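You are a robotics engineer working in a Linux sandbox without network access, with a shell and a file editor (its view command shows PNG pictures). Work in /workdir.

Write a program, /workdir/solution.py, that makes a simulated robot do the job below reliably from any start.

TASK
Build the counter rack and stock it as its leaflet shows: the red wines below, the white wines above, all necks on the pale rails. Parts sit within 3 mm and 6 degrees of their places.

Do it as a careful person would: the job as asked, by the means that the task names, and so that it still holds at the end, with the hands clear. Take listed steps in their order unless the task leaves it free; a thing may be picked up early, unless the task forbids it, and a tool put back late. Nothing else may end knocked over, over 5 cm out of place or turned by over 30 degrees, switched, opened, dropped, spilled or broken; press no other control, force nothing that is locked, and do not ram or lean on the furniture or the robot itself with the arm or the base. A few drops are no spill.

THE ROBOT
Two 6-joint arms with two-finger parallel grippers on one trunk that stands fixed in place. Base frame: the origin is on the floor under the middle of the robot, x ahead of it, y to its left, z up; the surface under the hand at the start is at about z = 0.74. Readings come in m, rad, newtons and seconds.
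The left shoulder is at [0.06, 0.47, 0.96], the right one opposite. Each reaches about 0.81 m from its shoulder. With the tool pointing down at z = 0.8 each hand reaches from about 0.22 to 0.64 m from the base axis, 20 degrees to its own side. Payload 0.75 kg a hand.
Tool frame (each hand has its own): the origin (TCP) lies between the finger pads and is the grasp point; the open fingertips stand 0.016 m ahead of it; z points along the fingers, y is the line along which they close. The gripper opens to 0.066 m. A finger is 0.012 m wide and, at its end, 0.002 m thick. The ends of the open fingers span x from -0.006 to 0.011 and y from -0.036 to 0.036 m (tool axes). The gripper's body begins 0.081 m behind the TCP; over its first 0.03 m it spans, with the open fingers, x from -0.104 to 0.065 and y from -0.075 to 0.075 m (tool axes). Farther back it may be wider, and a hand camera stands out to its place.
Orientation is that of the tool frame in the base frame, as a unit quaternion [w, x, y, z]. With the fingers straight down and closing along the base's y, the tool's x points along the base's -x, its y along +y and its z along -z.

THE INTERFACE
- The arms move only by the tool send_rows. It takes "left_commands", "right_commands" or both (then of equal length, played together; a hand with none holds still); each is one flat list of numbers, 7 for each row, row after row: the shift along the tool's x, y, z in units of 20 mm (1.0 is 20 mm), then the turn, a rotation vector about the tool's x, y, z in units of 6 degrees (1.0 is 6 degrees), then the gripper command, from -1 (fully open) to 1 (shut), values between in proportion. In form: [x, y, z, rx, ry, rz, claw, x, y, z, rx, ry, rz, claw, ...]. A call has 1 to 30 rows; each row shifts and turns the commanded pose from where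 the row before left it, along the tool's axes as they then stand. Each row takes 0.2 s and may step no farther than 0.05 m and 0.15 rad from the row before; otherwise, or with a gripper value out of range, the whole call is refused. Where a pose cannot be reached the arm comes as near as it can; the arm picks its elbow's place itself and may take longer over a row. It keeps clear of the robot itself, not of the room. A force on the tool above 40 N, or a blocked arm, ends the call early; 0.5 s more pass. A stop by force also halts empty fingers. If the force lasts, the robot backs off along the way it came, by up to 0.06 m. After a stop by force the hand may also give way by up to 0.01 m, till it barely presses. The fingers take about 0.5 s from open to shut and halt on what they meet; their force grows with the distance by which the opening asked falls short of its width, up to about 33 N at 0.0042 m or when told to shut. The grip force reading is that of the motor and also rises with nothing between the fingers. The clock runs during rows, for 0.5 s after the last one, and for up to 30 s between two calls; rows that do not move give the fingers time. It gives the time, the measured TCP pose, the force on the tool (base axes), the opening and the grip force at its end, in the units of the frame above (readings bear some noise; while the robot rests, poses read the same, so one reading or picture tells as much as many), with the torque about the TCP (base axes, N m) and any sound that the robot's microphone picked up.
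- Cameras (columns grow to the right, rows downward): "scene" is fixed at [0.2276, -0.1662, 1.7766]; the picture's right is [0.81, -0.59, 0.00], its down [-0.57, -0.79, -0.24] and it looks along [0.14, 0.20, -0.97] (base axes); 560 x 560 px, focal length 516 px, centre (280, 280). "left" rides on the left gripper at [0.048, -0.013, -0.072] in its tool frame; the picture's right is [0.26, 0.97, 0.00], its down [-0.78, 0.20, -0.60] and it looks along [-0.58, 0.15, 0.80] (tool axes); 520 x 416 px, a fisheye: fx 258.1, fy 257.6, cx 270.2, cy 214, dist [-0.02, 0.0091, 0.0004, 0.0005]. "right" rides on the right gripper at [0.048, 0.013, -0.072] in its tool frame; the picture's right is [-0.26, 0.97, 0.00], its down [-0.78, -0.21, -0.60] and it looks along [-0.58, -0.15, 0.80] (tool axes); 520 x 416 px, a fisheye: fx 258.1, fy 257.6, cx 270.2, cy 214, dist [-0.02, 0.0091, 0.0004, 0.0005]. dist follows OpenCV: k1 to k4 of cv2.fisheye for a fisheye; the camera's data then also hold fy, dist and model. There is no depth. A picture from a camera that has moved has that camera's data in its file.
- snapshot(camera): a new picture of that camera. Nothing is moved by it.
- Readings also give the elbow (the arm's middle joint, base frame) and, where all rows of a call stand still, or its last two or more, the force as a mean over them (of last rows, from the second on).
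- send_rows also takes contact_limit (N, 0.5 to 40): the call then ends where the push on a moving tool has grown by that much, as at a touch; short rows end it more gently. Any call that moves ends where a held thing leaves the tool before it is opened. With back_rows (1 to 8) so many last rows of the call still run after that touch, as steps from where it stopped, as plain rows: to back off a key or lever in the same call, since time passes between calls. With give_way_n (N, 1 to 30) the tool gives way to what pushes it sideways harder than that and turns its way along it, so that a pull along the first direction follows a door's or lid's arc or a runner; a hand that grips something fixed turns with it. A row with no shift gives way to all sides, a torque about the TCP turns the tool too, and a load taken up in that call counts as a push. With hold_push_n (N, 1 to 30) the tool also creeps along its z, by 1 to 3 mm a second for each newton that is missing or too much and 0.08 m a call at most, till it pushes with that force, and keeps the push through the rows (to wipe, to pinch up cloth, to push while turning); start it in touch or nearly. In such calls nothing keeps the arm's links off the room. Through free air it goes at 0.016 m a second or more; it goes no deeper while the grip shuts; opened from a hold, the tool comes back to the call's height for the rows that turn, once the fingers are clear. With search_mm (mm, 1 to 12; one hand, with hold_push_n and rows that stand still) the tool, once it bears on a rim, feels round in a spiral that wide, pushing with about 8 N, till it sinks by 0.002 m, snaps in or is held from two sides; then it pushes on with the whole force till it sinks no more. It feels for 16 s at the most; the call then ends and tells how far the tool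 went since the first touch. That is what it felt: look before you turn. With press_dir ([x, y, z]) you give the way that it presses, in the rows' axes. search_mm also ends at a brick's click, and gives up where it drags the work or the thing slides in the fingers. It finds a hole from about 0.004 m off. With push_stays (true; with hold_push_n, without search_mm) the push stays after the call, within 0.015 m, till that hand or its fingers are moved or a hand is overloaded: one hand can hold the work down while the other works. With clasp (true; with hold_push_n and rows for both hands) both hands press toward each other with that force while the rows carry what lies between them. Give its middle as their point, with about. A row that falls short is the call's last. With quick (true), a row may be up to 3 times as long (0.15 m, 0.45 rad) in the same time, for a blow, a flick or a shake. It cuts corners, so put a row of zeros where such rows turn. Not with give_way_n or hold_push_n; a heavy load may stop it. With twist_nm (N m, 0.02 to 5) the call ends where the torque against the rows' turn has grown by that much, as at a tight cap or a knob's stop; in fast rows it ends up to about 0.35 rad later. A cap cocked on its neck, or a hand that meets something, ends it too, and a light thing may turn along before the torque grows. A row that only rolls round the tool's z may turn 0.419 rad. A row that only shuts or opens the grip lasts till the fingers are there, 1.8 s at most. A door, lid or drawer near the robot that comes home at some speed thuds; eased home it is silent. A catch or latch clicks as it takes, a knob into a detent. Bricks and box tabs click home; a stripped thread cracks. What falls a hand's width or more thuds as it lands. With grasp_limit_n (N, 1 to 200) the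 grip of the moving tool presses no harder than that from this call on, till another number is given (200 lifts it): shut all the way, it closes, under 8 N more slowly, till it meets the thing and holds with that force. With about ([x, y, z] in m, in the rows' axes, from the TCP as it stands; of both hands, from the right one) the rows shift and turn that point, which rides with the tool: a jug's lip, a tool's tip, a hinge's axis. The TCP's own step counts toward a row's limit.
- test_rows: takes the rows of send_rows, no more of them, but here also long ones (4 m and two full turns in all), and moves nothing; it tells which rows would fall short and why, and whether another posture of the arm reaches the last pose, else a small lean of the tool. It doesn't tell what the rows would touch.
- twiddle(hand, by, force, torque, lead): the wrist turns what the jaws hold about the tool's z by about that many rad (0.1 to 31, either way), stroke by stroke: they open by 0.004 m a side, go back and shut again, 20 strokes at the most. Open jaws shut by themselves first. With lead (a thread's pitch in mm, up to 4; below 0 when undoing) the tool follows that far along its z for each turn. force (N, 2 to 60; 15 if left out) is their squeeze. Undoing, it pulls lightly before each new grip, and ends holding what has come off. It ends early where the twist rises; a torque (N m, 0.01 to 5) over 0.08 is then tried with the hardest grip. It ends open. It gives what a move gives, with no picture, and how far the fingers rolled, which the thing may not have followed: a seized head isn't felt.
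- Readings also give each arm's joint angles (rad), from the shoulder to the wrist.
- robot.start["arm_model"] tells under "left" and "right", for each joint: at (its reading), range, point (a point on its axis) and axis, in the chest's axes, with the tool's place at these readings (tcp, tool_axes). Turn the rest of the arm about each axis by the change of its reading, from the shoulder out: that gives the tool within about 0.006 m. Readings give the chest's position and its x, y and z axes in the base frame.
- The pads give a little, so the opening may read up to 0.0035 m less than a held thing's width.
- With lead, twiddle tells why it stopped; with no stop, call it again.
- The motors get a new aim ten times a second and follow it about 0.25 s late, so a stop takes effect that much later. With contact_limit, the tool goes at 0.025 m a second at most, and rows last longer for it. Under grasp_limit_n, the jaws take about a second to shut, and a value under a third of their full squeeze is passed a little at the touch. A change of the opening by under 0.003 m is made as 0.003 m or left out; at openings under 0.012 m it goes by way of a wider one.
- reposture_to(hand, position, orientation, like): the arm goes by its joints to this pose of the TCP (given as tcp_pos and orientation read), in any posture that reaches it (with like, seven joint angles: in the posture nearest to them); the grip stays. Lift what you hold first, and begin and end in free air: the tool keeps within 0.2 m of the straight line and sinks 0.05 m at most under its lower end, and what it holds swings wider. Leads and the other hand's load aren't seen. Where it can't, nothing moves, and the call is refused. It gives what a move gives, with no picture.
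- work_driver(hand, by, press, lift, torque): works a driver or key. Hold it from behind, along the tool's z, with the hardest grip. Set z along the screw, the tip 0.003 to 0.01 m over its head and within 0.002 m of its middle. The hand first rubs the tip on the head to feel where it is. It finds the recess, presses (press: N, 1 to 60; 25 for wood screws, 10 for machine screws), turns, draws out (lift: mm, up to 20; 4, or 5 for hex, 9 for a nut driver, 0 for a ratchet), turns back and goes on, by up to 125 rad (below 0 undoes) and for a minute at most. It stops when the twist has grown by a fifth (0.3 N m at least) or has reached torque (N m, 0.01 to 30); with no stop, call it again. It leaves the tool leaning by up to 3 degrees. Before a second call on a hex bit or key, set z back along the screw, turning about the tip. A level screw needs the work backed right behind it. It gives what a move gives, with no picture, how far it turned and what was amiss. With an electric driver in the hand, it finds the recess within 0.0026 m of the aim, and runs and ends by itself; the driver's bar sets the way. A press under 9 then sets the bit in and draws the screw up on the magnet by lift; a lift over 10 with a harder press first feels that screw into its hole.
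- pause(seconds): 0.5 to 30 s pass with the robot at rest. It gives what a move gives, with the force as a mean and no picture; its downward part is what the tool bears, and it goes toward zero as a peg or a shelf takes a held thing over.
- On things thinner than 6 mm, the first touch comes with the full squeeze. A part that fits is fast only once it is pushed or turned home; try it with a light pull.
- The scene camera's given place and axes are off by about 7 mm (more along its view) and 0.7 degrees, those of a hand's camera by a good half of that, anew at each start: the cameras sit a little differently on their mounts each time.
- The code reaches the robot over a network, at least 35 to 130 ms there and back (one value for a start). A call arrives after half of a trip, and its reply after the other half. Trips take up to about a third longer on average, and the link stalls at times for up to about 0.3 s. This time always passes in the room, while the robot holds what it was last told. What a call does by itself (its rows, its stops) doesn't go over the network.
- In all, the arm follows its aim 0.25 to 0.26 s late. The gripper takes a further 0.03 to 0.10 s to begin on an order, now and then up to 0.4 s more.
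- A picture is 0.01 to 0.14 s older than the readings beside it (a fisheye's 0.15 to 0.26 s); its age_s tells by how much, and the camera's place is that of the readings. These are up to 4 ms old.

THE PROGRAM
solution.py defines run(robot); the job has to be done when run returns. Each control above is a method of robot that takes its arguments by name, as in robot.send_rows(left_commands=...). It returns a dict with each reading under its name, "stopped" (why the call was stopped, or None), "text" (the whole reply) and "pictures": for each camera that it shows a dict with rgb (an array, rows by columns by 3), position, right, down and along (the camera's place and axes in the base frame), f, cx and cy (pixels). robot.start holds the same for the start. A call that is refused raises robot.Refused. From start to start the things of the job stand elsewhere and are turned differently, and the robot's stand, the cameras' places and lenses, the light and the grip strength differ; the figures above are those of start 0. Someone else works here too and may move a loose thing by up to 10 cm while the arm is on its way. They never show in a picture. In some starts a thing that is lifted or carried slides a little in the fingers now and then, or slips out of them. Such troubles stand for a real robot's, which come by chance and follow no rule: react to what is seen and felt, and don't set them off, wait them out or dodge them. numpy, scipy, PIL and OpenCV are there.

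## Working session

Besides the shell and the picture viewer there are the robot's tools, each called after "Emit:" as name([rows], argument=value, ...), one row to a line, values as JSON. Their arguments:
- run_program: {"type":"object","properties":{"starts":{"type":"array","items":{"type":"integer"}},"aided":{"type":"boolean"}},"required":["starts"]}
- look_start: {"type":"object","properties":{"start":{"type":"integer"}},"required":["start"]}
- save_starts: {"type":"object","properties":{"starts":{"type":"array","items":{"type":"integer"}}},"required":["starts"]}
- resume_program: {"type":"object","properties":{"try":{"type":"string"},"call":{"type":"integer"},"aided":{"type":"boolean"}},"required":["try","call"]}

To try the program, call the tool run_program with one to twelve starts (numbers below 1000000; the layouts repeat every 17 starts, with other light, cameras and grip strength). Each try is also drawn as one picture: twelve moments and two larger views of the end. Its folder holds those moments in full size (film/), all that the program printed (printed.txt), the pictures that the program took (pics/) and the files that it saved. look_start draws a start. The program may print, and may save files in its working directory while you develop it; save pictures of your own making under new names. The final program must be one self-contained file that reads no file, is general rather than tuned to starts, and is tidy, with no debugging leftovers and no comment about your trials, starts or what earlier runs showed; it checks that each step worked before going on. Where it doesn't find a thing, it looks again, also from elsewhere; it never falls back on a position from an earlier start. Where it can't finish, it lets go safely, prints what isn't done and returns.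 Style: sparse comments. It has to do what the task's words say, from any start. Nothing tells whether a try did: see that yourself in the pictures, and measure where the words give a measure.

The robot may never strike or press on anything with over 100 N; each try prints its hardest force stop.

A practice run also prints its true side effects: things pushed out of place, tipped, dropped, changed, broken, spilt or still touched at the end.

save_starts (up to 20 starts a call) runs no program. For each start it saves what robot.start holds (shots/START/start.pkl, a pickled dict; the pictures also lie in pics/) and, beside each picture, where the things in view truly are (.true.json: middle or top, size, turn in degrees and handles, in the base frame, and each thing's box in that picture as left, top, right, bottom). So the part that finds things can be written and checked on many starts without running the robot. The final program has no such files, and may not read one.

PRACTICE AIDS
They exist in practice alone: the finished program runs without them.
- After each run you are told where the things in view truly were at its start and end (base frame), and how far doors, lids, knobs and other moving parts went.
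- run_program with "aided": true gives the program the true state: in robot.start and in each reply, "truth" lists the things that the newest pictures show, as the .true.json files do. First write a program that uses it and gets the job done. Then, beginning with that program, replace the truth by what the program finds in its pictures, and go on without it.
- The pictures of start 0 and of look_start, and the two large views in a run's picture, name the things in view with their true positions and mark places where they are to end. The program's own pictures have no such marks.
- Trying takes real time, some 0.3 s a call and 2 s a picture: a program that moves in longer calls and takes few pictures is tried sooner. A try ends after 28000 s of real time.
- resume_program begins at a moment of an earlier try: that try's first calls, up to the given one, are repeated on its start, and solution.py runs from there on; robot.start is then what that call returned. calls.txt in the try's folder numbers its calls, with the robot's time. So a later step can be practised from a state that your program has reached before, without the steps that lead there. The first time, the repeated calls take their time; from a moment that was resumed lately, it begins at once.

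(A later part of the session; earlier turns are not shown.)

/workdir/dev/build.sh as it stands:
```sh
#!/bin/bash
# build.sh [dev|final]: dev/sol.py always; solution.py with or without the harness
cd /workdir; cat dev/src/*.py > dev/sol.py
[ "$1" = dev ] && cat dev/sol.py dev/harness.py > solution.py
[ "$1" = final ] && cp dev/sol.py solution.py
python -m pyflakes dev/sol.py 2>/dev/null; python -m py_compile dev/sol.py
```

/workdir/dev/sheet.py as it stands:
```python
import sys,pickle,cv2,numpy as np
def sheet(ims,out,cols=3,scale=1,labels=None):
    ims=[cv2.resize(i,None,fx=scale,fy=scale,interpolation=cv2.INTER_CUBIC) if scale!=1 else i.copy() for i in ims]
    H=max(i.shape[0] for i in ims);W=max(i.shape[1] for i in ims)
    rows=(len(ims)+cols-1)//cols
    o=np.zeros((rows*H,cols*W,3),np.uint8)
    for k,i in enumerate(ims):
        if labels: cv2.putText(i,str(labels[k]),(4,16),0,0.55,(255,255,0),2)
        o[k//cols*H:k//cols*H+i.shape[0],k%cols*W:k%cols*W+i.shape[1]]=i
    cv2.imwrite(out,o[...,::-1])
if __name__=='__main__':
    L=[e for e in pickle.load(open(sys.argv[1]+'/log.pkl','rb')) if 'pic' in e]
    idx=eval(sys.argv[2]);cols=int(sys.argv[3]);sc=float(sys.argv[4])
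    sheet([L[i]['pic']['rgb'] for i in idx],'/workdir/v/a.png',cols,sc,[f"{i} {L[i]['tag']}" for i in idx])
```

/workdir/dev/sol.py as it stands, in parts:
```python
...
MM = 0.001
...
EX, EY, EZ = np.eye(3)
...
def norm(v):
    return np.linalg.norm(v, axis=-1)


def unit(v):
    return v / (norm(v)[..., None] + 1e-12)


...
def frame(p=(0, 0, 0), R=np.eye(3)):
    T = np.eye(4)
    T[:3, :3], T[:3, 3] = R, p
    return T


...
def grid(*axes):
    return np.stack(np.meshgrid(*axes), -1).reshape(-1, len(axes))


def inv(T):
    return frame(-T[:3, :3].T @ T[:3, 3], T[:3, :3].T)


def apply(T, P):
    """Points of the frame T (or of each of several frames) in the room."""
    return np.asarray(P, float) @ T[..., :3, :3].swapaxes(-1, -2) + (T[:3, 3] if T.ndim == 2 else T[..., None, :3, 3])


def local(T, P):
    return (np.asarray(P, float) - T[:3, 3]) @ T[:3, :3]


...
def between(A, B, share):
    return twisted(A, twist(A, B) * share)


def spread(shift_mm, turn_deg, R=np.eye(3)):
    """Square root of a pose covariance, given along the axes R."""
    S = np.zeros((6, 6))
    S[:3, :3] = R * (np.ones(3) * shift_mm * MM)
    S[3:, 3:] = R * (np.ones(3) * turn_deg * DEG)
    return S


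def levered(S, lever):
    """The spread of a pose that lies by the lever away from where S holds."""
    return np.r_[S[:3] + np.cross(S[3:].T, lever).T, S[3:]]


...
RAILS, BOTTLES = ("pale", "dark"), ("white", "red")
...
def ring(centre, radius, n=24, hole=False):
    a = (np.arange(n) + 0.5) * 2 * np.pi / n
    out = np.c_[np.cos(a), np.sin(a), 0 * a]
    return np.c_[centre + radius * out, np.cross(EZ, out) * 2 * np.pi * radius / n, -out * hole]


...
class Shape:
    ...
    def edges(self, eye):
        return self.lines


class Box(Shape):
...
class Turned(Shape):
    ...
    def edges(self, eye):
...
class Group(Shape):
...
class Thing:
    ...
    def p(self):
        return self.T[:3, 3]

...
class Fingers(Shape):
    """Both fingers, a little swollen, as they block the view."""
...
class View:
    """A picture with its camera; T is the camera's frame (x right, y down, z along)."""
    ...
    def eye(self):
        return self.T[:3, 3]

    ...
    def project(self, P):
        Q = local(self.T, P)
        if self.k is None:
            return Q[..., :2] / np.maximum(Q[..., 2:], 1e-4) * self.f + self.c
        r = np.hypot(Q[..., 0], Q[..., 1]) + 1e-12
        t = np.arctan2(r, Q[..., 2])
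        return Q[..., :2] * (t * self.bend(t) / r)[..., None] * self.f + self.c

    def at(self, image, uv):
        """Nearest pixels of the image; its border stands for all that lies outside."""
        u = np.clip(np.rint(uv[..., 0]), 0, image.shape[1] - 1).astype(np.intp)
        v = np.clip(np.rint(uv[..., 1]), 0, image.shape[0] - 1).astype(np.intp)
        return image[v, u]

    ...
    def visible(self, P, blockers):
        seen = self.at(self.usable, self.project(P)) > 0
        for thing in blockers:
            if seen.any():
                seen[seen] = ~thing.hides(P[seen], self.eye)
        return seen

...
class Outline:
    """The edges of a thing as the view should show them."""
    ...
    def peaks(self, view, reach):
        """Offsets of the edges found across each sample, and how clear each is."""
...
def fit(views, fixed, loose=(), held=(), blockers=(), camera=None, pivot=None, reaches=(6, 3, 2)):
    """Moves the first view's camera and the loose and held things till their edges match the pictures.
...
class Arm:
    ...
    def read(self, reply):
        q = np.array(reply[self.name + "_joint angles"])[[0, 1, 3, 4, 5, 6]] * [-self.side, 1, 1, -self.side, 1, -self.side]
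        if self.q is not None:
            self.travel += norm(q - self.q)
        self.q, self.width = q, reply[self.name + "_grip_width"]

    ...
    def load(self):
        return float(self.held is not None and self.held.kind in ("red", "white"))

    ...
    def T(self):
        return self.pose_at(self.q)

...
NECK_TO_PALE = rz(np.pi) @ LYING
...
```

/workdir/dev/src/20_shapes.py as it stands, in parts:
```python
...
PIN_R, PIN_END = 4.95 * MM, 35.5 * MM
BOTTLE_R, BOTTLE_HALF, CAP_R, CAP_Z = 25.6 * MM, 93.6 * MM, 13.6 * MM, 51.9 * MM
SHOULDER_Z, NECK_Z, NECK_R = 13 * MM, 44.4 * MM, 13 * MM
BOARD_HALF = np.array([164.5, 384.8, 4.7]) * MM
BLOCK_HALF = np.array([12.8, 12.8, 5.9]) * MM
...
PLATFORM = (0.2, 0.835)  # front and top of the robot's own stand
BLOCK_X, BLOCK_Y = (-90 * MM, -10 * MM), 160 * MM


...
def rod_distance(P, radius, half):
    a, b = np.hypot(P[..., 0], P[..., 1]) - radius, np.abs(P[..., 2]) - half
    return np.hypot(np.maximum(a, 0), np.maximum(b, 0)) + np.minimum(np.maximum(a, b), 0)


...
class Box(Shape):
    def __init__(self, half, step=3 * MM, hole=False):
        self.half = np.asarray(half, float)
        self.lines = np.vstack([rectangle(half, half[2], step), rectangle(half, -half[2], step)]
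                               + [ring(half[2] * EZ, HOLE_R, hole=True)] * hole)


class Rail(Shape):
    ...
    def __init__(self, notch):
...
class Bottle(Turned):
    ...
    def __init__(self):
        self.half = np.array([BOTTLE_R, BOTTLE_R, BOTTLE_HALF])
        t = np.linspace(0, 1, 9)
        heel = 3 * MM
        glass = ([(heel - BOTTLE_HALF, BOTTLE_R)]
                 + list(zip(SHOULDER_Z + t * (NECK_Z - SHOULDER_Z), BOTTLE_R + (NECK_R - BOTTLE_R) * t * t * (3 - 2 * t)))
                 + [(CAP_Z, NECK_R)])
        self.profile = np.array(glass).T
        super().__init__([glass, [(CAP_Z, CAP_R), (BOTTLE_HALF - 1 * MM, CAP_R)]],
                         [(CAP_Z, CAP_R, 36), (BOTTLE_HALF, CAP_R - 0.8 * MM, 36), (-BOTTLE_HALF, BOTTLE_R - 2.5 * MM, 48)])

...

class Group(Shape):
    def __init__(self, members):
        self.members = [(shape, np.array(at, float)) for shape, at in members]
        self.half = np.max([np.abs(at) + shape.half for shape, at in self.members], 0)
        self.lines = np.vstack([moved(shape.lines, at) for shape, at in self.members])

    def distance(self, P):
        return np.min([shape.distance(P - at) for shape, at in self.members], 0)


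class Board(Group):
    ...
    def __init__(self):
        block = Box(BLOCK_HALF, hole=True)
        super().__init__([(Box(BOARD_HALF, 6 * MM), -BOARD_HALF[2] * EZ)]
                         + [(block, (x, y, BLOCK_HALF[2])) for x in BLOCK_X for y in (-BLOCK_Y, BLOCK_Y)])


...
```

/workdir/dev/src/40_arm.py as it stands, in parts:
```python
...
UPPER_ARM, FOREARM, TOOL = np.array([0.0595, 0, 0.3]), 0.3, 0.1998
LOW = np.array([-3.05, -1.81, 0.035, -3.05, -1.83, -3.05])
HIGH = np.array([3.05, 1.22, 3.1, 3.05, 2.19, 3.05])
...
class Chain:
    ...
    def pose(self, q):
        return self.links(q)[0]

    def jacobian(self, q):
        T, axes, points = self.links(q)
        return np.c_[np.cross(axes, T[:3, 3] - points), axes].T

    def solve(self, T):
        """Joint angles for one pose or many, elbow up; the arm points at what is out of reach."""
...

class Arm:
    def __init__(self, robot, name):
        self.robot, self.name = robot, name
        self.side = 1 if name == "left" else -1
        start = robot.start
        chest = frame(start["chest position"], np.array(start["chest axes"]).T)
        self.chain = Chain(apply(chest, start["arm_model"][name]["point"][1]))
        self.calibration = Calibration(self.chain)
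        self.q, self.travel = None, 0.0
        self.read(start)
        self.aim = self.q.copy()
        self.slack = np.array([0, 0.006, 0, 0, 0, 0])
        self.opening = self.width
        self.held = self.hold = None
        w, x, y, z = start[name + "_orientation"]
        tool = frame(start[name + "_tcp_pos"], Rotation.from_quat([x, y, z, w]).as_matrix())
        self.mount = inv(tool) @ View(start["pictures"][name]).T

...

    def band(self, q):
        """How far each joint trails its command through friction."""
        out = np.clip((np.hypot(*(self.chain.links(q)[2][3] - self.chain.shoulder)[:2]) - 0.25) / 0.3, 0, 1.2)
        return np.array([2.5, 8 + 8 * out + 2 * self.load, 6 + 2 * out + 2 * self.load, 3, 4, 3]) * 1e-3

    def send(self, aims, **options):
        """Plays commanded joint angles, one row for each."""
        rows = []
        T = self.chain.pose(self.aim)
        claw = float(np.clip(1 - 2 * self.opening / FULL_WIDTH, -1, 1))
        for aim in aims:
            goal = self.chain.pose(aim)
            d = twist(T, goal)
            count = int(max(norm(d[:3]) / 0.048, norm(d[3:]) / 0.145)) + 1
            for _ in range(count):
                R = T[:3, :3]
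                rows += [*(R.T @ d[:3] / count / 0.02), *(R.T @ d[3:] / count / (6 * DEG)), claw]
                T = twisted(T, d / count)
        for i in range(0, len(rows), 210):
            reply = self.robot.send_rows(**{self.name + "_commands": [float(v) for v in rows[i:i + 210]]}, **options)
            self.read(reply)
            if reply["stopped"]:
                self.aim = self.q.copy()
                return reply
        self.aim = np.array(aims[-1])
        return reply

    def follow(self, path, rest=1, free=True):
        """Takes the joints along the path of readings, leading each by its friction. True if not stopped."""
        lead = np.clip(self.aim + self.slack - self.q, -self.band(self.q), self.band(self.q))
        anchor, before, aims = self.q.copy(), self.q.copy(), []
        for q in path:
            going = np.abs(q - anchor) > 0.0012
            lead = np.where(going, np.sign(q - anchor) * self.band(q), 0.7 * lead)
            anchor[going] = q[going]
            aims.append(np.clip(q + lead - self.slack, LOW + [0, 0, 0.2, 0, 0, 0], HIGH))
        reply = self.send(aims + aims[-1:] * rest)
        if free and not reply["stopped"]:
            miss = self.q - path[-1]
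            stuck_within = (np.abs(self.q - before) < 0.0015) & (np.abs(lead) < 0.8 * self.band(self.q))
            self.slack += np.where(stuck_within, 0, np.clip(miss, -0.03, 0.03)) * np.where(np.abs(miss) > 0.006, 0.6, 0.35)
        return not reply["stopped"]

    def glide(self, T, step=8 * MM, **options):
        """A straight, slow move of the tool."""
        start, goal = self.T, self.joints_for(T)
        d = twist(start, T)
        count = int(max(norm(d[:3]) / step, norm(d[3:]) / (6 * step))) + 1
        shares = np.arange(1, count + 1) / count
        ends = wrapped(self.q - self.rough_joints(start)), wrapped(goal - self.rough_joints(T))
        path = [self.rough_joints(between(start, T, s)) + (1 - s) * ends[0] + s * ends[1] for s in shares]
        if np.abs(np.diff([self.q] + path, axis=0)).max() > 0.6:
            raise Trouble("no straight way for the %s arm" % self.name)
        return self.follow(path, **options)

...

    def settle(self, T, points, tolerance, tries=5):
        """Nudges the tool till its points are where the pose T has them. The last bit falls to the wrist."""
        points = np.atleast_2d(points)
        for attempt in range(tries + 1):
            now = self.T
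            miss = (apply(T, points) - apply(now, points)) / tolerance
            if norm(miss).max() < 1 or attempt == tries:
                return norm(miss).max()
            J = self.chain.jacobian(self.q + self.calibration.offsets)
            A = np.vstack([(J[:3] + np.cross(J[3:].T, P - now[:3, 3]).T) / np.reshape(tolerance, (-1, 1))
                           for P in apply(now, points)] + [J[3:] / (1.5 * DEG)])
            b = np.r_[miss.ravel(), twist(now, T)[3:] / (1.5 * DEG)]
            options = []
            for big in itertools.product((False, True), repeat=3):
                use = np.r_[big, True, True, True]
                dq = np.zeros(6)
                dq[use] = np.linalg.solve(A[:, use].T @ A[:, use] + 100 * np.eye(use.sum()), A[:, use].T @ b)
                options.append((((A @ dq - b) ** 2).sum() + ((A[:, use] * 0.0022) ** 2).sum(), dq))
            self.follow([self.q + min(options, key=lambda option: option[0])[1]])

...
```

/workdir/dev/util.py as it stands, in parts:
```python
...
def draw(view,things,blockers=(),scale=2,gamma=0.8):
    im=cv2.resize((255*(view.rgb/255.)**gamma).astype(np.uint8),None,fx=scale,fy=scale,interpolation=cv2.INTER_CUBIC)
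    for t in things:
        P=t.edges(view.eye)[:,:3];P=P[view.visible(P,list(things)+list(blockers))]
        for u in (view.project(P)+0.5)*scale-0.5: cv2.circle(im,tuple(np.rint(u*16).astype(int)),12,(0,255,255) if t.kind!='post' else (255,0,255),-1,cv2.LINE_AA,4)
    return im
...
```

```bash
cd /workdir/dev && cat > t22.py <<'E'
from util import *
M=pickle.load(open(f'/workdir/runs/011_start0/moves.pkl','rb'))
m=[e for e in M if e['arm']=='right']
prev=None
for e in m[58:100]:
    f=lambda v:' '.join('%5.0f'%(x*1000) for x in v)
    if prev is not None: print('%2d'%e['n'],(e['held'] or '-')[:2].ljust(2),'want',f(e['goal']-e['before']),'| daim',f(e['aim']-prev['aim']),'| q-aim',f(e['q']-e['aim']),'| miss',f(e['q']-e['goal']))
    prev=e
E
python t22.py | sed 's/  */ /g'
```

```text
24 - want -1879 -982 712 -325 703 609 | daim -1881 -978 731 -321 703 610 | q-aim -3 15 1 22 -4 -8 | miss -6 -11 19 30 -8 -7
15 - want 1108 691 -203 -229 -566 1004 | daim 1110 707 -195 -217 -577 1001 | q-aim -2 -12 -6 19 8 -9 | miss 2 -10 1 9 1 -4
 7 - want 4 110 30 -36 -132 42 | daim 6 106 31 -33 -132 39 | q-aim -0 -5 -14 19 9 -9 | miss 4 3 -7 4 1 -2
 1 - want 0 0 0 -12 11 10 | daim 0 -3 -5 -10 20 9 | q-aim 2 -1 -6 17 -4 -6 | miss 2 0 3 0 -4 1
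 1 - want 0 10 0 -10 -8 11 | daim 1 15 -1 -9 -19 11 | q-aim 1 -3 -5 21 11 -11 | miss 0 4 0 5 4 -4
 1 - want 0 -4 0 -5 -4 4 | daim 0 -26 -1 -2 -2 2 | q-aim 1 22 -5 19 4 -13 | miss 0 2 0 1 -5 -4
 6 po want 0 -89 -27 17 112 -26 | daim 1 -89 -35 18 119 -29 | q-aim -0 23 3 19 6 -16 | miss -0 3 -1 6 7 -12
20 po want 478 230 -497 262 236 -1572 | daim 479 259 -483 265 231 -1577 | q-aim -2 -0 -18 -2 14 2 | miss -1 6 -7 -18 3 13
 4 po want 2 29 34 17 -65 -14 | daim 2 33 31 9 -63 -9 | q-aim -1 3 -21 -2 17 2 | miss 1 7 -6 -8 6 5
 1 po want 0 0 0 5 -2 -3 | daim -0 -4 -6 2 1 1 | q-aim -1 6 -12 -4 14 1 | miss 0 0 3 -5 0 3
 1 po want 0 -4 0 5 -2 -3 | daim -0 -27 -1 2 -2 -1 | q-aim -0 33 -11 1 14 4 | miss 0 3 0 2 0 5
 1 po want 0 0 0 -2 -2 -5 | daim -0 6 -1 -7 -2 -2 | q-aim -0 26 -10 8 16 -3 | miss 0 0 0 2 2 -4
 1 po want 0 0 0 -2 -2 4 | daim -0 3 -1 -1 -1 7 | q-aim -0 23 -11 5 16 -3 | miss 0 0 -1 -2 2 3
 1 po want 0 0 0 2 -0 -3 | daim -0 2 -1 7 2 -7 | q-aim -0 21 -10 -3 14 4 | miss 0 0 0 -3 0 3
 5 po want -3 19 19 10 -41 -16 | daim -4 39 25 8 -42 -14 | q-aim 4 -3 -16 -6 14 7 | miss 3 -4 0 -5 -1 6
 7 - want 0 -73 -62 -8 135 16 | daim 4 -107 -76 -19 135 27 | q-aim -0 29 -8 -1 5 -3 | miss -0 -2 -7 -6 -2 1
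 9 - want -270 262 -270 147 -78 -182 | daim -271 292 -257 149 -87 -187 | q-aim -1 -10 -11 2 11 8 | miss -2 -9 10 5 -4 6
 2 - want 17 -26 57 -35 -66 7 | daim 19 -62 61 -38 -69 17 | q-aim -1 30 -19 7 17 -0 | miss 2 4 -4 2 3 2
 1 - want -16 26 -51 30 54 -18 | daim -20 60 -70 38 64 -23 | q-aim 5 -4 -3 -2 9 3 | miss 2 0 -3 -1 2 -2
 7 - want -2 78 29 18 -102 -29 | daim 1 78 43 18 -109 -31 | q-aim 4 2 -27 -6 20 14 | miss 2 6 -10 -5 4 9
 1 - want 0 0 8 -4 -9 -2 | daim 1 -4 4 -14 -6 2 | q-aim 3 6 -22 7 17 -1 | miss 0 0 1 4 -0 -11
 6 pa want 0 -70 -18 -15 85 26 | daim 2 -95 -33 -12 92 28 | q-aim 3 38 -12 1 14 -1 | miss 2 7 -6 -3 5 2
13 pa want 513 -383 405 -48 -65 211 | daim 517 -379 417 -50 -70 212 | q-aim -1 24 -12 -8 12 2 | miss -0 -10 12 -11 -6 4
 4 pa want 2 45 19 18 -58 -14 | daim 1 70 24 20 -60 -17 | q-aim -2 -6 -12 -10 14 8 | miss -2 -5 4 -1 -1 2
 1 pa want 0 5 0 7 -5 -8 | daim -2 2 -1 7 -6 -6 | q-aim -0 -1 -11 -17 17 14 | miss 0 2 0 -7 3 8
 1 pa want 0 0 0 8 -4 -8 | daim -1 -4 -1 5 -2 -5 | q-aim 0 3 -10 -13 17 10 | miss 0 0 0 1 2 -1
 5 pa want 2 22 14 -3 -36 -1 | daim 2 27 19 -7 -35 -2 | q-aim -2 1 -22 -5 21 5 | miss -2 3 -7 3 5 -6
 7 - want 1 -70 -73 -20 140 34 | daim -2 -96 -93 -20 147 36 | q-aim 2 30 -9 -4 8 -3 | miss 1 3 -9 3 -0 -8
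22 - want -1844 -809 595 -112 467 520 | daim -1846 -801 605 -110 467 517 | q-aim -4 20 -5 17 6 -9 | miss -8 -2 14 23 -1 -9
14 - want 1176 454 244 15 -862 413 | daim 1178 471 250 30 -871 409 | q-aim 1 -8 -4 13 5 -9 | miss 6 -11 6 11 -11 -4
 1 - want 0 18 -17 -15 19 -1 | daim 0 14 -27 -16 23 -10 | q-aim 1 -11 5 13 5 -1 | miss 1 -7 -1 -1 4 -1
 7 - want 15 155 17 32 -165 -19 | daim 18 152 30 37 -170 -19 | q-aim -1 -10 -14 15 14 -10 | miss 1 -2 -6 7 4 -9
 1 - want 0 5 0 -14 7 15 | daim -1 3 -4 -17 17 17 | q-aim 2 -9 -9 21 1 -16 | miss 2 0 0 3 -3 -3
 1 - want 0 12 0 -5 -9 11 | daim 0 12 -1 -4 -19 8 | q-aim 3 -5 -8 9 15 -5 | miss 1 4 0 -11 4 8
 1 - want 0 -4 0 6 -4 -3 | daim 0 -22 -1 8 -2 -6 | q-aim 2 14 -7 13 14 -5 | miss 0 1 0 7 2 -2
 6 wh want -0 -122 -22 -28 143 31 | daim -1 -123 -32 -33 150 33 | q-aim -0 20 2 26 7 -23 | miss -2 5 -1 9 2 -14
20 wh want 638 697 -1563 -148 846 732 | daim 638 731 -1566 -143 848 722 | q-aim 4 29 -45 2 28 -5 | miss 4 43 -50 -18 23 8
 3 wh want -1 -36 124 15 -103 -11 | daim -2 -48 113 12 -102 -9 | q-aim 4 61 -44 -3 28 -1 | miss -1 20 -10 -8 0 6
 1 wh want 0 -13 0 10 7 -7 | daim 1 -5 -7 7 16 -5 | q-aim 3 60 -43 -3 33 -1 | miss 0 6 -7 -3 14 2
 1 wh want 0 0 -5 4 -4 -3 | daim 0 8 -25 1 -6 -1 | q-aim 3 54 -50 -2 41 -1 | miss 0 2 -26 -2 6 1
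 1 wh want 0 0 22 2 -2 -1 | daim 0 4 32 1 2 0 | q-aim 3 47 -54 -3 36 -2 | miss 0 -2 5 -2 -2 1
```

```bash
cd /workdir/dev && cat > show.py <<'E'
from util import *
run=sys.argv[1];L=pickle.load(open(glob.glob(f'/workdir/runs/{run}*/log.pkl')[0],'rb'))
idx=eval(sys.argv[2]);cols=int(sys.argv[3]);sc=float(sys.argv[4]);ims=[]
for i in idx:
    e=L[i];v=View(e['pic']);v.T=e['T']
    im=draw(v,[] if len(sys.argv)>5 else [Thing(k,T) for k,T in e['things']],[Thing('f',e['tool'],Fingers(e['width']))],gamma=0.7)
    ims.append(cv2.resize(im,None,fx=sc/2,fy=sc/2,interpolation=cv2.INTER_AREA))
sheet(ims,'/workdir/v/a.png',cols,1,idx)
E
python show.py 011 "[10,22,94,97]" 2 1.5
```

```text
(no output)
```

View /workdir/v/a.png

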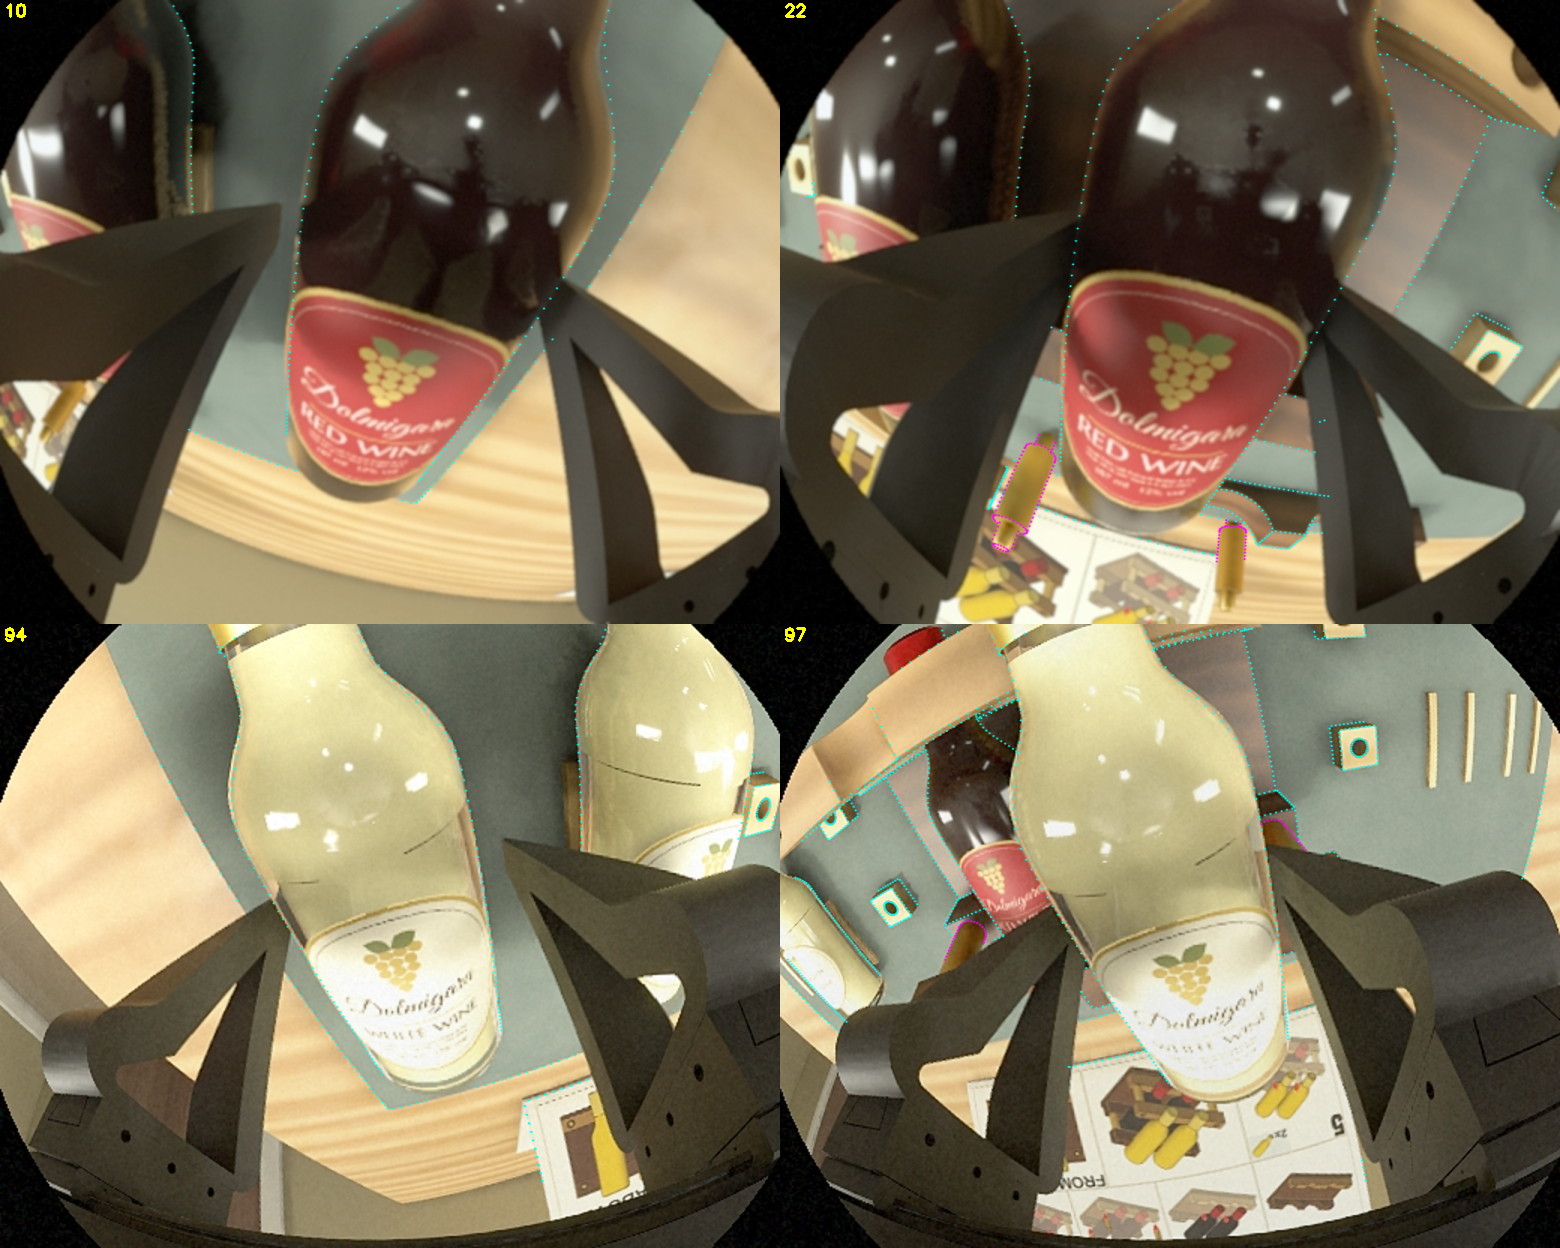

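```bash
cd /workdir/dev && cat > t23.py <<'E'
from util import *
L=pickle.load(open(glob.glob(f'/workdir/runs/011*/log.pkl')[0],'rb'))
import collections
# bottles at rest in the chocks at their true pose relative to the base; camera refitted without them
R=collections.defaultdict(list)
for i,e in enumerate(L):
    v=View(e['pic']);v.T=e['T'];things=[Thing(k,T) for k,T in e['things']];base=things[1]
    f=Thing('f',e['tool'],Fingers(e['width']))
    rest=[t for t in things if t.kind in BOTTLES and abs(t.p[2]-0.776)<0.005 and abs(local(base.T,t.p)[1])>0.2 and not (e['held'] and t is things[-1])]
    if not rest: continue
    others=[t for t in things if t.kind not in BOTTLES]
    m,C=fit([v],others[:2],[(t,spread(1,.3)) for t in others[2:]],blockers=[f]+[t for t in things if t.kind in BOTTLES],camera=spread(1,.3),pivot=e['tool'][:3,3],reaches=(3,2))
    if np.sqrt(np.diag(C[0])[:3]).max()>0.00035: continue
    for t in rest:
        y=local(base.T,t.p)[1];y=np.sign(y)*(0.245 if abs(y)<0.29 else 0.333)
        t.T=base.T@frame((-0.004,y,0.0256),NECK_TO_PALE)
    for t in rest:
        if norm(t.p-v.eye)>0.33: continue
        P=t.edges(v.eye)[:,:3];seen=v.visible(P,things+[f])
        if not seen.any(): continue
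        o=Outline(v,t,seen);off,clear=o.peaks(v,4);w=clear*np.exp(-0.5*(off/2.5)**2);k=w.argmax(1);r=off[np.arange(len(k)),k];g=clear[np.arange(len(k)),k]
        Q=local(t.T,o.P);ring=np.arange(len(P))[seen]<len(t.shape.lines)
        out=np.where(ring[:,None],t.T[:3,2],unit(Q*(1,1,0))@t.T[:3,:3].T);s=(o.pull*out).sum(1)
        for q,ri,gi,si,rg,pl in zip(Q,r,g,s,ring,o.pull):
            if gi>0.5 and abs(si)>0.6*norm(pl): R[(t.kind,rg,round(q[2]*1000/(1 if rg else 7.5))*(1 if rg else 7.5))].append(ri/si*1000)
for kind in ('red','white'):
    for rg in (0,1): print(kind,'ring dz' if rg else 'dr',' '.join('%g:%.1f(%d)'%(k[2],np.median(v),len(v)) for k,v in sorted(R.items()) if k[0]==kind and k[1]==rg))
E
python t23.py
```

```text
red dr -90:-0.1(8) -82.5:-0.2(12) -75:-0.1(12) -67.5:-0.3(15) -60:-0.9(15) -52.5:0.1(15) -45:0.5(12) -37.5:0.1(8) -30:0.5(12) -22.5:-0.5(12) -15:-0.2(12) -7.5:-0.3(12) 0:-0.2(12) 7.5:-0.0(12) 15:0.0(16) 22.5:1.0(16) 30:0.8(16) 37.5:-0.1(12) 45:0.0(15) 52.5:-0.4(5) 60:-0.4(1)
red ring dz 52:0.8(13)
white dr -90:-0.3(15) -82.5:0.1(31) -75:0.3(34) -67.5:0.5(40) -60:0.3(56) -52.5:1.4(95) -45:1.4(111) -37.5:1.4(70) -30:1.2(89) -22.5:0.2(114) -15:0.2(105) -7.5:0.2(104) 0:0.1(93) 7.5:0.2(92) 15:0.2(102) 22.5:1.0(86) 30:1.0(65) 37.5:0.6(47) 45:0.9(47) 52.5:-0.2(16) 60:-0.0(12) 67.5:-0.0(6) 75:-0.1(2)
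white ring dz 52:0.5(45)
```

```bash
cd /workdir/dev && python - <<'E'
s=open('t23.py').read()
s=s.replace("R[(t.kind,rg,round(q[2]*1000/(1 if rg else 7.5))*(1 if rg else 7.5))].append(ri/si*1000)","R[(t.kind,rg,round(q[2]*1000,1))].append(ri/si*1000+(0 if rg else np.hypot(*q[:2])*1000))")
s=s.replace("'%g:%.1f(%d)'%(k[2],np.median(v),len(v))","'%g:%.1f'%(k[2],np.median(v))").replace("k[0]==kind and k[1]==rg","k[0]==kind and k[1]==rg and (k[2]>5 or k[2]<-80)")
s=s.replace("o.peaks(v,4)","o.peaks(v,5)").replace(">0.00035",">0.0005")
open('t23.py','w').write(s)
E
python t23.py; python show.py 011 "[8,92,23,41]" 2 1.5
```

```text
red dr -89.3:25.6 -86.8:25.6 -84.3:25.5 -81.8:25.5 6.7:25.6 9.2:25.6 11.7:25.6 14:25.4 15.9:25.2 17.9:25.0 19.9:24.5 21.8:23.7 23.8:22.8 25.8:22.0 27.7:20.9 29.7:19.6 31.6:18.0 33.6:16.5 35.6:15.5 37.5:14.3 39.5:13.7 41.5:13.5 43.4:13.4 45.6:13.4 45.7:13.0 48.2:12.8 50.7:12.4 53.2:13.5 55.7:13.2 58.3:13.2
red ring dz 51.9:0.8
white dr -89.3:25.8 -86.8:25.5 -84.3:25.3 -81.8:25.8 6.7:25.9 9.2:25.9 11.7:25.8 14:25.6 15.9:25.5 17.9:25.2 19.9:24.6 21.8:23.9 23.8:23.1 25.8:22.1 27.7:20.9 29.7:19.6 31.6:18.2 33.6:16.7 35.6:15.6 37.5:14.8 39.5:14.4 41.5:14.2 43.4:13.7 45.7:13.5 48.2:13.3 50.7:12.9 53.2:13.7 55.7:13.8 58.3:13.9 60.8:13.6 63.3:14.1 65.9:13.6 68.4:13.6 71:13.5 73.5:13.5
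white ring dz 51.9:0.4
```

View /workdir/v/a.png

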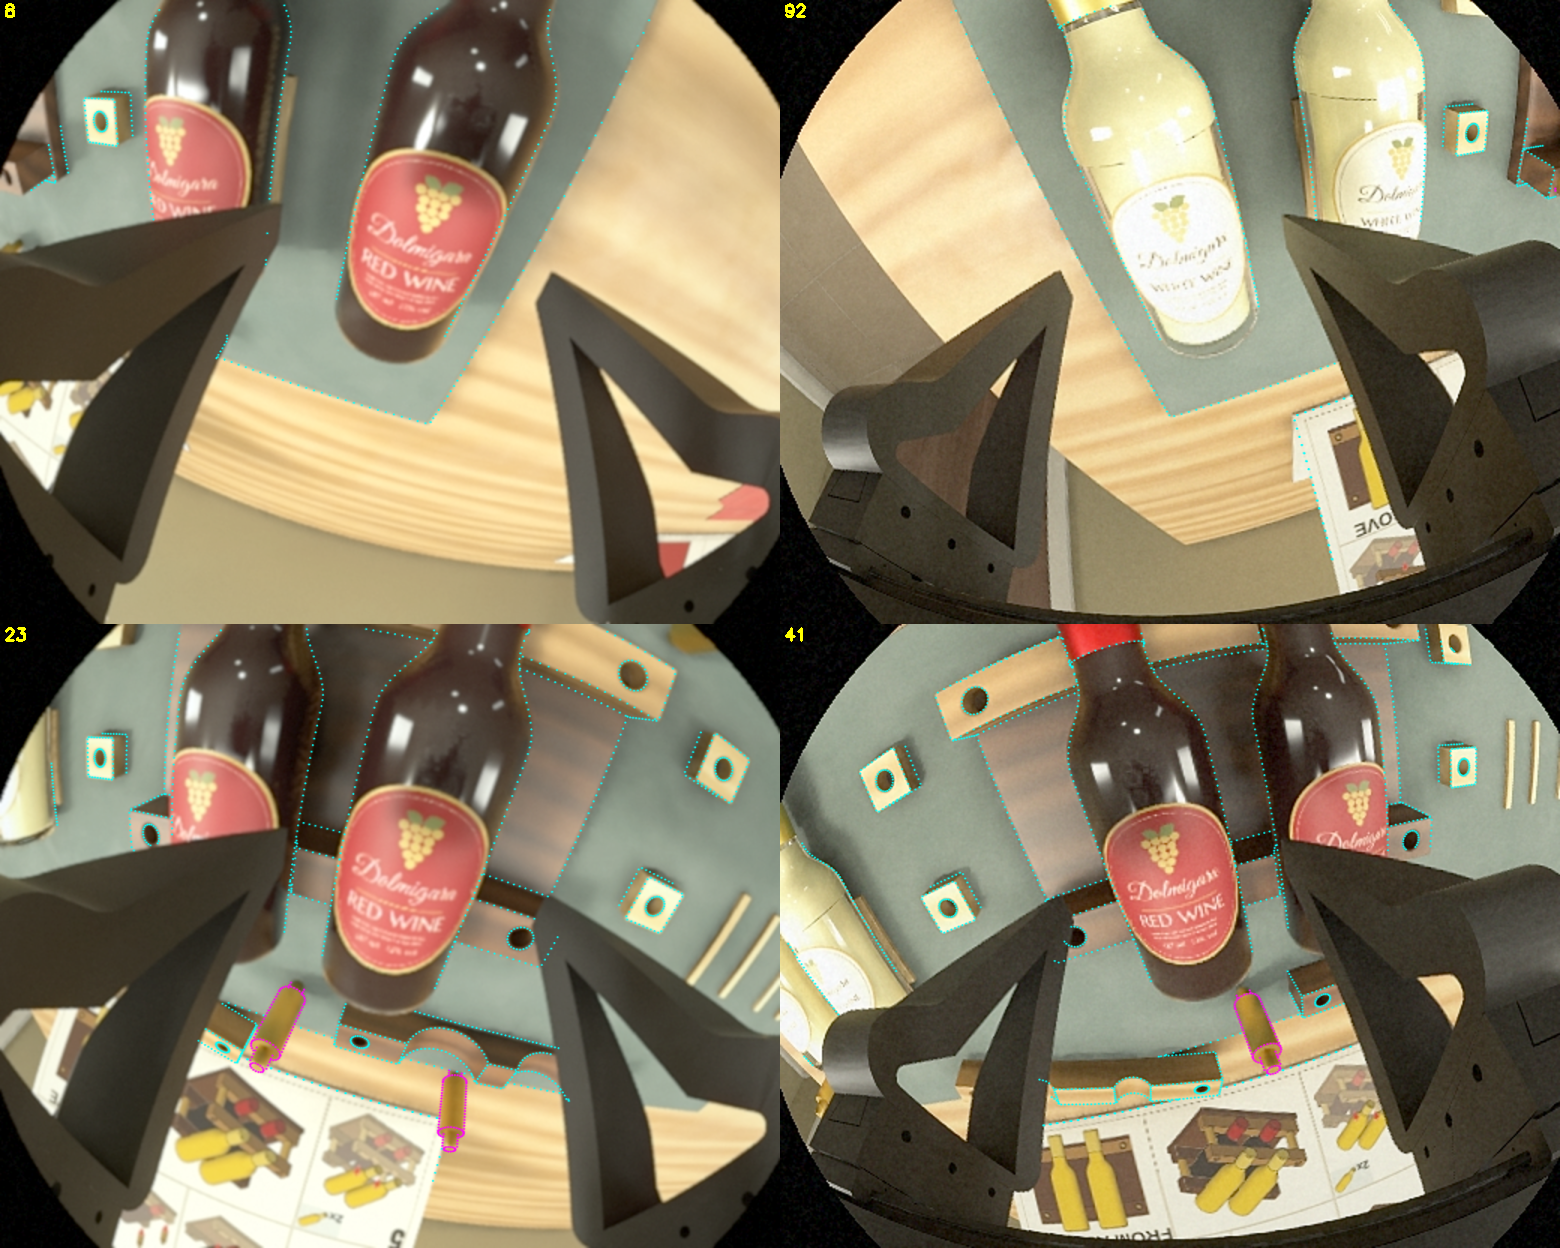

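```bash
cd /workdir/dev && python - <<'E'
p='src/20_shapes.py';s=open(p).read()
s=s.replace('''BOTTLE_R, BOTTLE_HALF, CAP_R, CAP_Z = 25.6 * MM, 93.6 * MM, 13.6 * MM, 51.9 * MM
SHOULDER_Z, NECK_Z, NECK_R = 13 * MM, 44.4 * MM, 13 * MM
''','''BOTTLE_R, BOTTLE_HALF, CAP_R, CAP_Z = 25.7 * MM, 93.6 * MM, 13.6 * MM, 52.4 * MM
GLASS = np.array([(-91, 25.7), (12, 25.7), (16, 25.35), (20, 24.5), (24, 22.85), (28, 20.7), (32, 17.8), (36, 15.35),
                  (40, 13.9), (44, 13.4), (52.4, 12.8)]) * MM  # height and radius
''')
a=s.index("        t = np.linspace(0, 1, 9)");b=s.index("class Group")
s=s[:a]+'''        super().__init__([GLASS, [(CAP_Z, CAP_R), (BOTTLE_HALF - 1 * MM, CAP_R)]],
                         [(CAP_Z, CAP_R, 36), (BOTTLE_HALF, CAP_R - 0.8 * MM, 36), (*GLASS[0], 48),
                          (-BOTTLE_HALF, BOTTLE_R - 2.5 * MM, 48)])

    def distance(self, P):
        return rod_distance(P, np.interp(P[..., 2], *GLASS.T), BOTTLE_HALF)


'''+s[b:]
open(p,'w').write(s)
E
./build.sh; python t23.py | cut -c1-400; cat > t24.py <<'E'
from util import *
from scipy.optimize import minimize
L=pickle.load(open(glob.glob(f'/workdir/runs/011*/log.pkl')[0],'rb'))
V=[]
for e in L[24:]:
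    v=View(e['pic']);v.T=e['T'];th=[Thing(k,T) for k,T in e['things']];V.append((v,th,Thing('f',e['tool'],Fingers(e['width']))))
board=V[0][1][0]
# rectified mean image at several heights
ims=[]
for z in (0,0.004,0.008):
    g=grid(np.arange(0.2,0.39,0.0005),np.arange(-0.09,0.06,0.0005),[z])[:,[1,0,2]];P=apply(board.T,g);acc=0;n=0
    for v,th,f in V[::2]:
        if norm(v.eye-P.mean(0))>0.33: continue
        seen=v.visible(P,th[1:]+[f]);acc=acc+v.at(v.smooth,v.project(P))*seen[:,None];n=n+seen
    ims.append((acc/np.maximum(n,1)[:,None]).reshape(300,380,3).astype(np.uint8))
sheet(ims,'/workdir/v/a.png',3,1.2)
E
python t24.py
```

```text
red dr -89.7:25.6 -87.2:25.6 -84.7:25.5 -82.2:25.6 5.7:25.6 8.2:25.6 10.7:25.6 13:25.5 15:25.3 17:25.2 19:24.8 21:24.0 23:23.3 25:22.4 27:21.5 29:20.1 31:18.8 33:17.0 35:15.9 37:14.7 39:13.8 41:13.5 43:13.4 45.4:13.1 48.2:12.8 51:12.3 53.7:13.4 56.2:13.1 58.7:13.2
red ring dz -91:0.3 52.4:0.3
white dr -89.7:25.8 -87.2:25.8 -84.7:25.7 -82.2:25.7 5.7:25.9 8.2:25.9 10.7:25.9 13:25.7 15:25.6 17:25.3 19:24.8 21:24.3 23:23.3 25:22.5 27:21.4 29:20.1 31:18.6 33:17.1 35:15.9 37:15.1 39:14.5 41:14.1 43:13.9 45.4:13.6 48.2:13.4 51:13.1 53.7:13.7 56.2:13.9 58.7:13.9 61.2:13.5 63.7:14.1 66.2:13.6 68.7:13.6 71.2:13.5 73.8:13.5
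white ring dz -91:-0.2 52.4:-0.1
```

View /workdir/v/a.png

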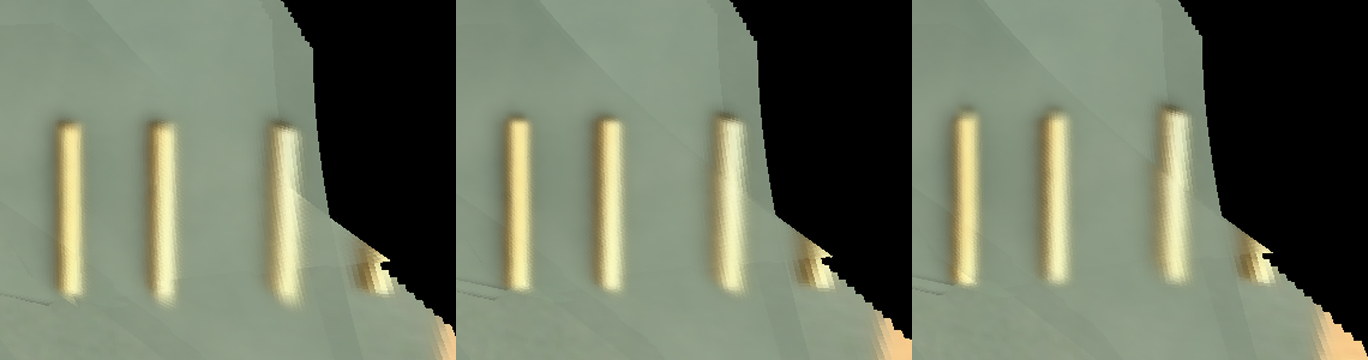

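```bash
cd /workdir/dev && cat >> t24.py <<'E'
def score(p):
    x,dy,l,w,h=p*MM;tot=0
    sh=Group([(Box((l,w,h/2)),(x,y+s*dy,h/2)) for y in (.245,.333) for s in (-1,1)]);t=Thing('c',board.T,sh)
    for v,th,f in V[:60:3]:
        P=t.edges(v.eye)[:,:3];seen=v.visible(P,th[1:]+[f,t])&(norm(P-v.eye)<0.3)
        if seen.sum()<10: continue
        o=Outline(v,t,seen);off,cl=o.peaks(v,3);tot+=((cl*np.exp(-0.5*(off/0.8)**2)).max(1)*o.weight).sum()/(o.weight.sum()+5)
    return -tot
r=minimize(score,[-5,19,35,3,5],method='Powell',options=dict(xtol=0.05,ftol=1e-3,maxfev=350),bounds=[(-8,-2),(17,21),(33,37),(2,4),(3,7)]);print(r.x,r.fun)
E
python t24.py
```

```text
[-5.7624 19.059  35.0047  3.5221  4.8611] -1.1354022549114273
```

```bash
cd /workdir/dev && python - <<'E'
p='src/20_shapes.py';s=open(p).read()
s=s.replace('''BLOCK_X, BLOCK_Y = (-90 * MM, -10 * MM), 160 * MM
''','''BLOCKS = grid([-90, -10], [-160, 160], [0]) * MM
CRADLES = grid([-44], [-333, -245, 245, 333], [0]) * MM
CHOCK_HALF, CHOCK_AT = np.array([35, 3.2, 2.5]) * MM, np.array([38.5, 19, 2.5]) * MM
''')
s=s.replace('''        block = Box(BLOCK_HALF, hole=True)
        super().__init__([(Box(BOARD_HALF, 6 * MM), -BOARD_HALF[2] * EZ)]
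                         + [(block, (x, y, BLOCK_HALF[2])) for x in BLOCK_X for y in (-BLOCK_Y, BLOCK_Y)])
''','''        block, chock = Box(BLOCK_HALF, hole=True), Box(CHOCK_HALF, 6 * MM)
        super().__init__([(Box(BOARD_HALF, 6 * MM), -BOARD_HALF[2] * EZ)]
                         + [(block, at + BLOCK_HALF[2] * EZ) for at in BLOCKS]
                         + [(chock, at + CHOCK_AT * (1, side, 1)) for at in CRADLES for side in (-1, 1)])
''')
s=s.replace('''    def distance(self, P):
        return np.min([shape.distance(P - at) for shape, at in self.members], 0)
''','''    def distance(self, P):
        d = self.members[0][0].distance(P - self.members[0][1])
        for shape, at in self.members[1:]:
            near = np.abs(P[..., 1] - at[1]) - shape.half[1] < d
            d[near] = np.minimum(d[near], shape.distance(P[near] - at))
        return d
''')
open(p,'w').write(s)

p='src/40_arm.py';s=open(p).read()
s=s.replace('''class Arm:
''','''class Drive:
    """Learns how far the soft joints stay from their commands.

    The terms, six each: the unknown start of the commanded pose, a steady offset, the arm's weight,
    a load's weight, friction, and a passing rest.
    """

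    def __init__(self, chain):
        self.chain = chain
        self.x = np.r_[np.zeros(12), np.array([0, 42, 5, 20, 20, 0, 0, 16, 12, 20, 20, 0]) * 1e-3, np.ones(6), np.zeros(6)]
        self.P = np.diag(np.r_[np.zeros(6), 1, 4, 5, 2, 3, 1, 0, 10, 12, 20, 20, 0, 0, 6, 8, 15, 15, 0, [200] * 6, [3] * 6] * 1e-3) ** 2
        self.origin = None

    def restart(self, q, shift_mm, turn_deg):
        self.origin = self.chain.pose(q)[:3, 3]
        self.x[:6] = self.P[:6] = self.P[:, :6] = 0
        self.P[:6, :6] = spread(shift_mm, turn_deg) ** 2

    def terms(self, q, way, load):
        J = self.chain.jacobian(q)
        start = np.linalg.solve(J.T @ J + 1e-4 * np.eye(6), J.T @ levered(np.eye(6), self.chain.pose(q)[:3, 3] - self.origin))
        friction = np.array([2.5, 3 + 22 * abs(J[2, 1]) + load, 7 + load, 3.5, 4, 3.2]) * 1e-3
        return np.hstack([start] + [np.diag(d) for d in (np.ones(6), -J[2], -J[2] * load, -way * friction, np.ones(6))])

    def trail(self, q, way, load):
        """Reading less command for joints that have come this way (1 or -1), or rest in between."""
        return self.terms(q, way, load) @ self.x

    def learn(self, q, way, load, trail, sliding, travel):
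        keep = np.r_[np.ones(30), [np.exp(-travel / 0.5 - 0.03)] * 6]
        self.x, self.P = keep * self.x, self.P * np.outer(keep, keep) + np.diag(1 - keep ** 2) * 0.003 ** 2
        H = self.terms(q, way, load)[sliding]
        miss = trail[sliding] - H @ self.x
        S = H @ self.P @ H.T + np.eye(len(H)) * (0.003 + 0.003 * min(travel, 1)) ** 2
        gain = np.linalg.solve(S + np.diag(np.maximum(miss ** 2 / 9 - np.diag(S), 0)), H @ self.P).T
        self.x, self.P = self.x + gain @ miss, self.P - gain @ H @ self.P


class Arm:
''')
s=s.replace('''        self.aim = self.q.copy()
        self.slack = np.array([0, 0.006, 0, 0, 0, 0])
        self.opening = self.width
''','''        self.drive = Drive(self.chain)
        self.drive.restart(self.q, 3, 0.5)
        self.aim = self.q - self.drive.trail(self.q, 0, 0)
        self.opening = self.width
''')
a=s.index("    def band(self, q):");b=s.index("    def send(self")
s=s[:a]+s[b:]
s=s.replace('''                self.aim = self.q.copy()
                return reply
''','''                self.aim = self.q.copy()
                self.drive.restart(self.q, 6, 1.2)
                return reply
''')
a=s.index("    def follow(self");b=s.index("    def glide(self")
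s=s[:a]+'''    def follow(self, path, rest=1, free=True):
        """Takes the joints along the path of readings, leading each by its friction. True if not stopped."""
        middle, forward = (self.drive.trail(self.q, way, self.load) for way in (0, 1))
        way = np.clip((self.q - self.aim - middle) / (forward - middle), -1, 1)
        anchor, before, aims = self.q.copy(), self.q.copy(), []
        for q in path:
            going = np.abs(q - anchor) > 0.0012
            way = np.where(going, np.sign(q - anchor), 0.7 * way)
            anchor[going] = q[going]
            aims.append(np.clip(q - self.drive.trail(q, way, self.load), LOW, HIGH))
        reply = self.send(aims + aims[-1:] * rest)
        if free and not reply["stopped"]:
            sliding = (np.abs(way) == 1) | (np.abs(self.q - path[-1]) > 0.004)
            way = np.where(np.abs(way) == 1, way, np.sign(self.q - before))
            self.drive.learn(self.q, way, self.load, self.q - self.aim, sliding, norm(self.q - before))
        return not reply["stopped"]

'''+s[b:]
s=s.replace("LOW = np.array([-3.05, -1.81, 0.035,","LOW = np.array([-3.05, -1.81, 0.24,")
s=s.replace("def settle(self, T, points, tolerance, tries=5):","def settle(self, T, points, tolerance, tries=4):")
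open(p,'w').write(s)
E
cat > t25.py <<'E'
from util import *
M=pickle.load(open(f'/workdir/runs/011_start0/moves.pkl','rb'))
st=pickle.load(open(f'/workdir/shots/0/start.pkl','rb'))
class Rb: start=st
for name in ('left','right'):
    arm=Arm(Rb,name);ch=arm.chain
    M0=ch.pose(arm.aim)@inv(ch.pose(arm.q))   # old run began with aim=q
    old=[];new=[];N=[]
    for e in M:
        if e['arm']!=name: continue
        aim=ch.solve(M0@ch.pose(e['aim']));dq=e['goal']-e['before'];way=np.sign(dq);ok=(np.abs(dq)>0.0012)&((e['n']<9)|(np.abs(dq)>0.2))
        pred=aim+arm.drive.trail(e['goal'],way,e['load'])
        new.append(np.where(ok,e['q']-pred,np.nan));old.append(np.where(ok,e['q']-e['goal'],np.nan));N.append(e['n'])
        if e['free']: arm.drive.learn(e['q'],way,e['load'],e['q']-aim,ok,norm(dq))
    old,new,N=map(np.array,(old,new,N))
    for lab,sel in (('nudge',N==1),('glide',(N>1)&(N<9)),('sweep',N>=9)): print(name,lab,(np.sqrt(np.nanmean(old[sel]**2,0))*1000).round(1),(np.sqrt(np.nanmean(new[sel]**2,0))*1000).round(1))
    print((arm.drive.x.reshape(6,6)*np.c_[[1000,1000,1000,1000,1,1000]]).round(1))
E
./build.sh; python t25.py
```

```text
left nudge [2.6 3.6 7.2 3.7 5.  5.1] [3.  3.3 5.9 3.5 4.5 4.8]
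left glide [2.1 5.2 8.4 4.  5.8 3.9] [2.8 4.5 7.3 3.  5.1 4.1]
left sweep [10.3  7.6  6.5 10.   4.5 12.8] [4.7 8.  6.5 2.1 5.5 5.1]
[[ 1.1 -0.5 -1.9  3.6 -1.7 -2.1]
 [-0.  -0.7  3.7 -2.8  2.5  0.4]
 [ 0.  36.9  8.6 22.2 22.4  0. ]
 [ 0.  13.  15.6 18.1 16.7  0. ]
 [ 0.9  1.   0.8  0.8  0.8  1. ]
 [ 1.4  0.3 -1.4 -0.  -0.   1.7]]
right nudge [2.7 3.2 8.8 4.  4.4 3.9] [2.6 2.6 7.5 3.8 4.7 3.8]
right glide [2.5 7.6 8.7 4.3 6.2 5. ] [2.  6.  6.6 3.5 5.7 4.7]
right sweep [ 6.7 15.7 22.2 18.2 12.1 11.9] [ 4.2 12.1 11.5  4.6  5.5  5.6]
[[ 1.9  2.9  0.9 -0.3 -2.   0.6]
 [ 0.  -2.3  7.5 -0.1 -0.4 -0.7]
 [ 0.  45.7 13.7 21.  14.1  0. ]
 [ 0.  14.   7.4 19.  21.5  0. ]
 [ 1.   1.1  0.9  0.7  1.   0.9]
 [ 0.9 -0.1 -0.1  0.4  2.9  0. ]]
```

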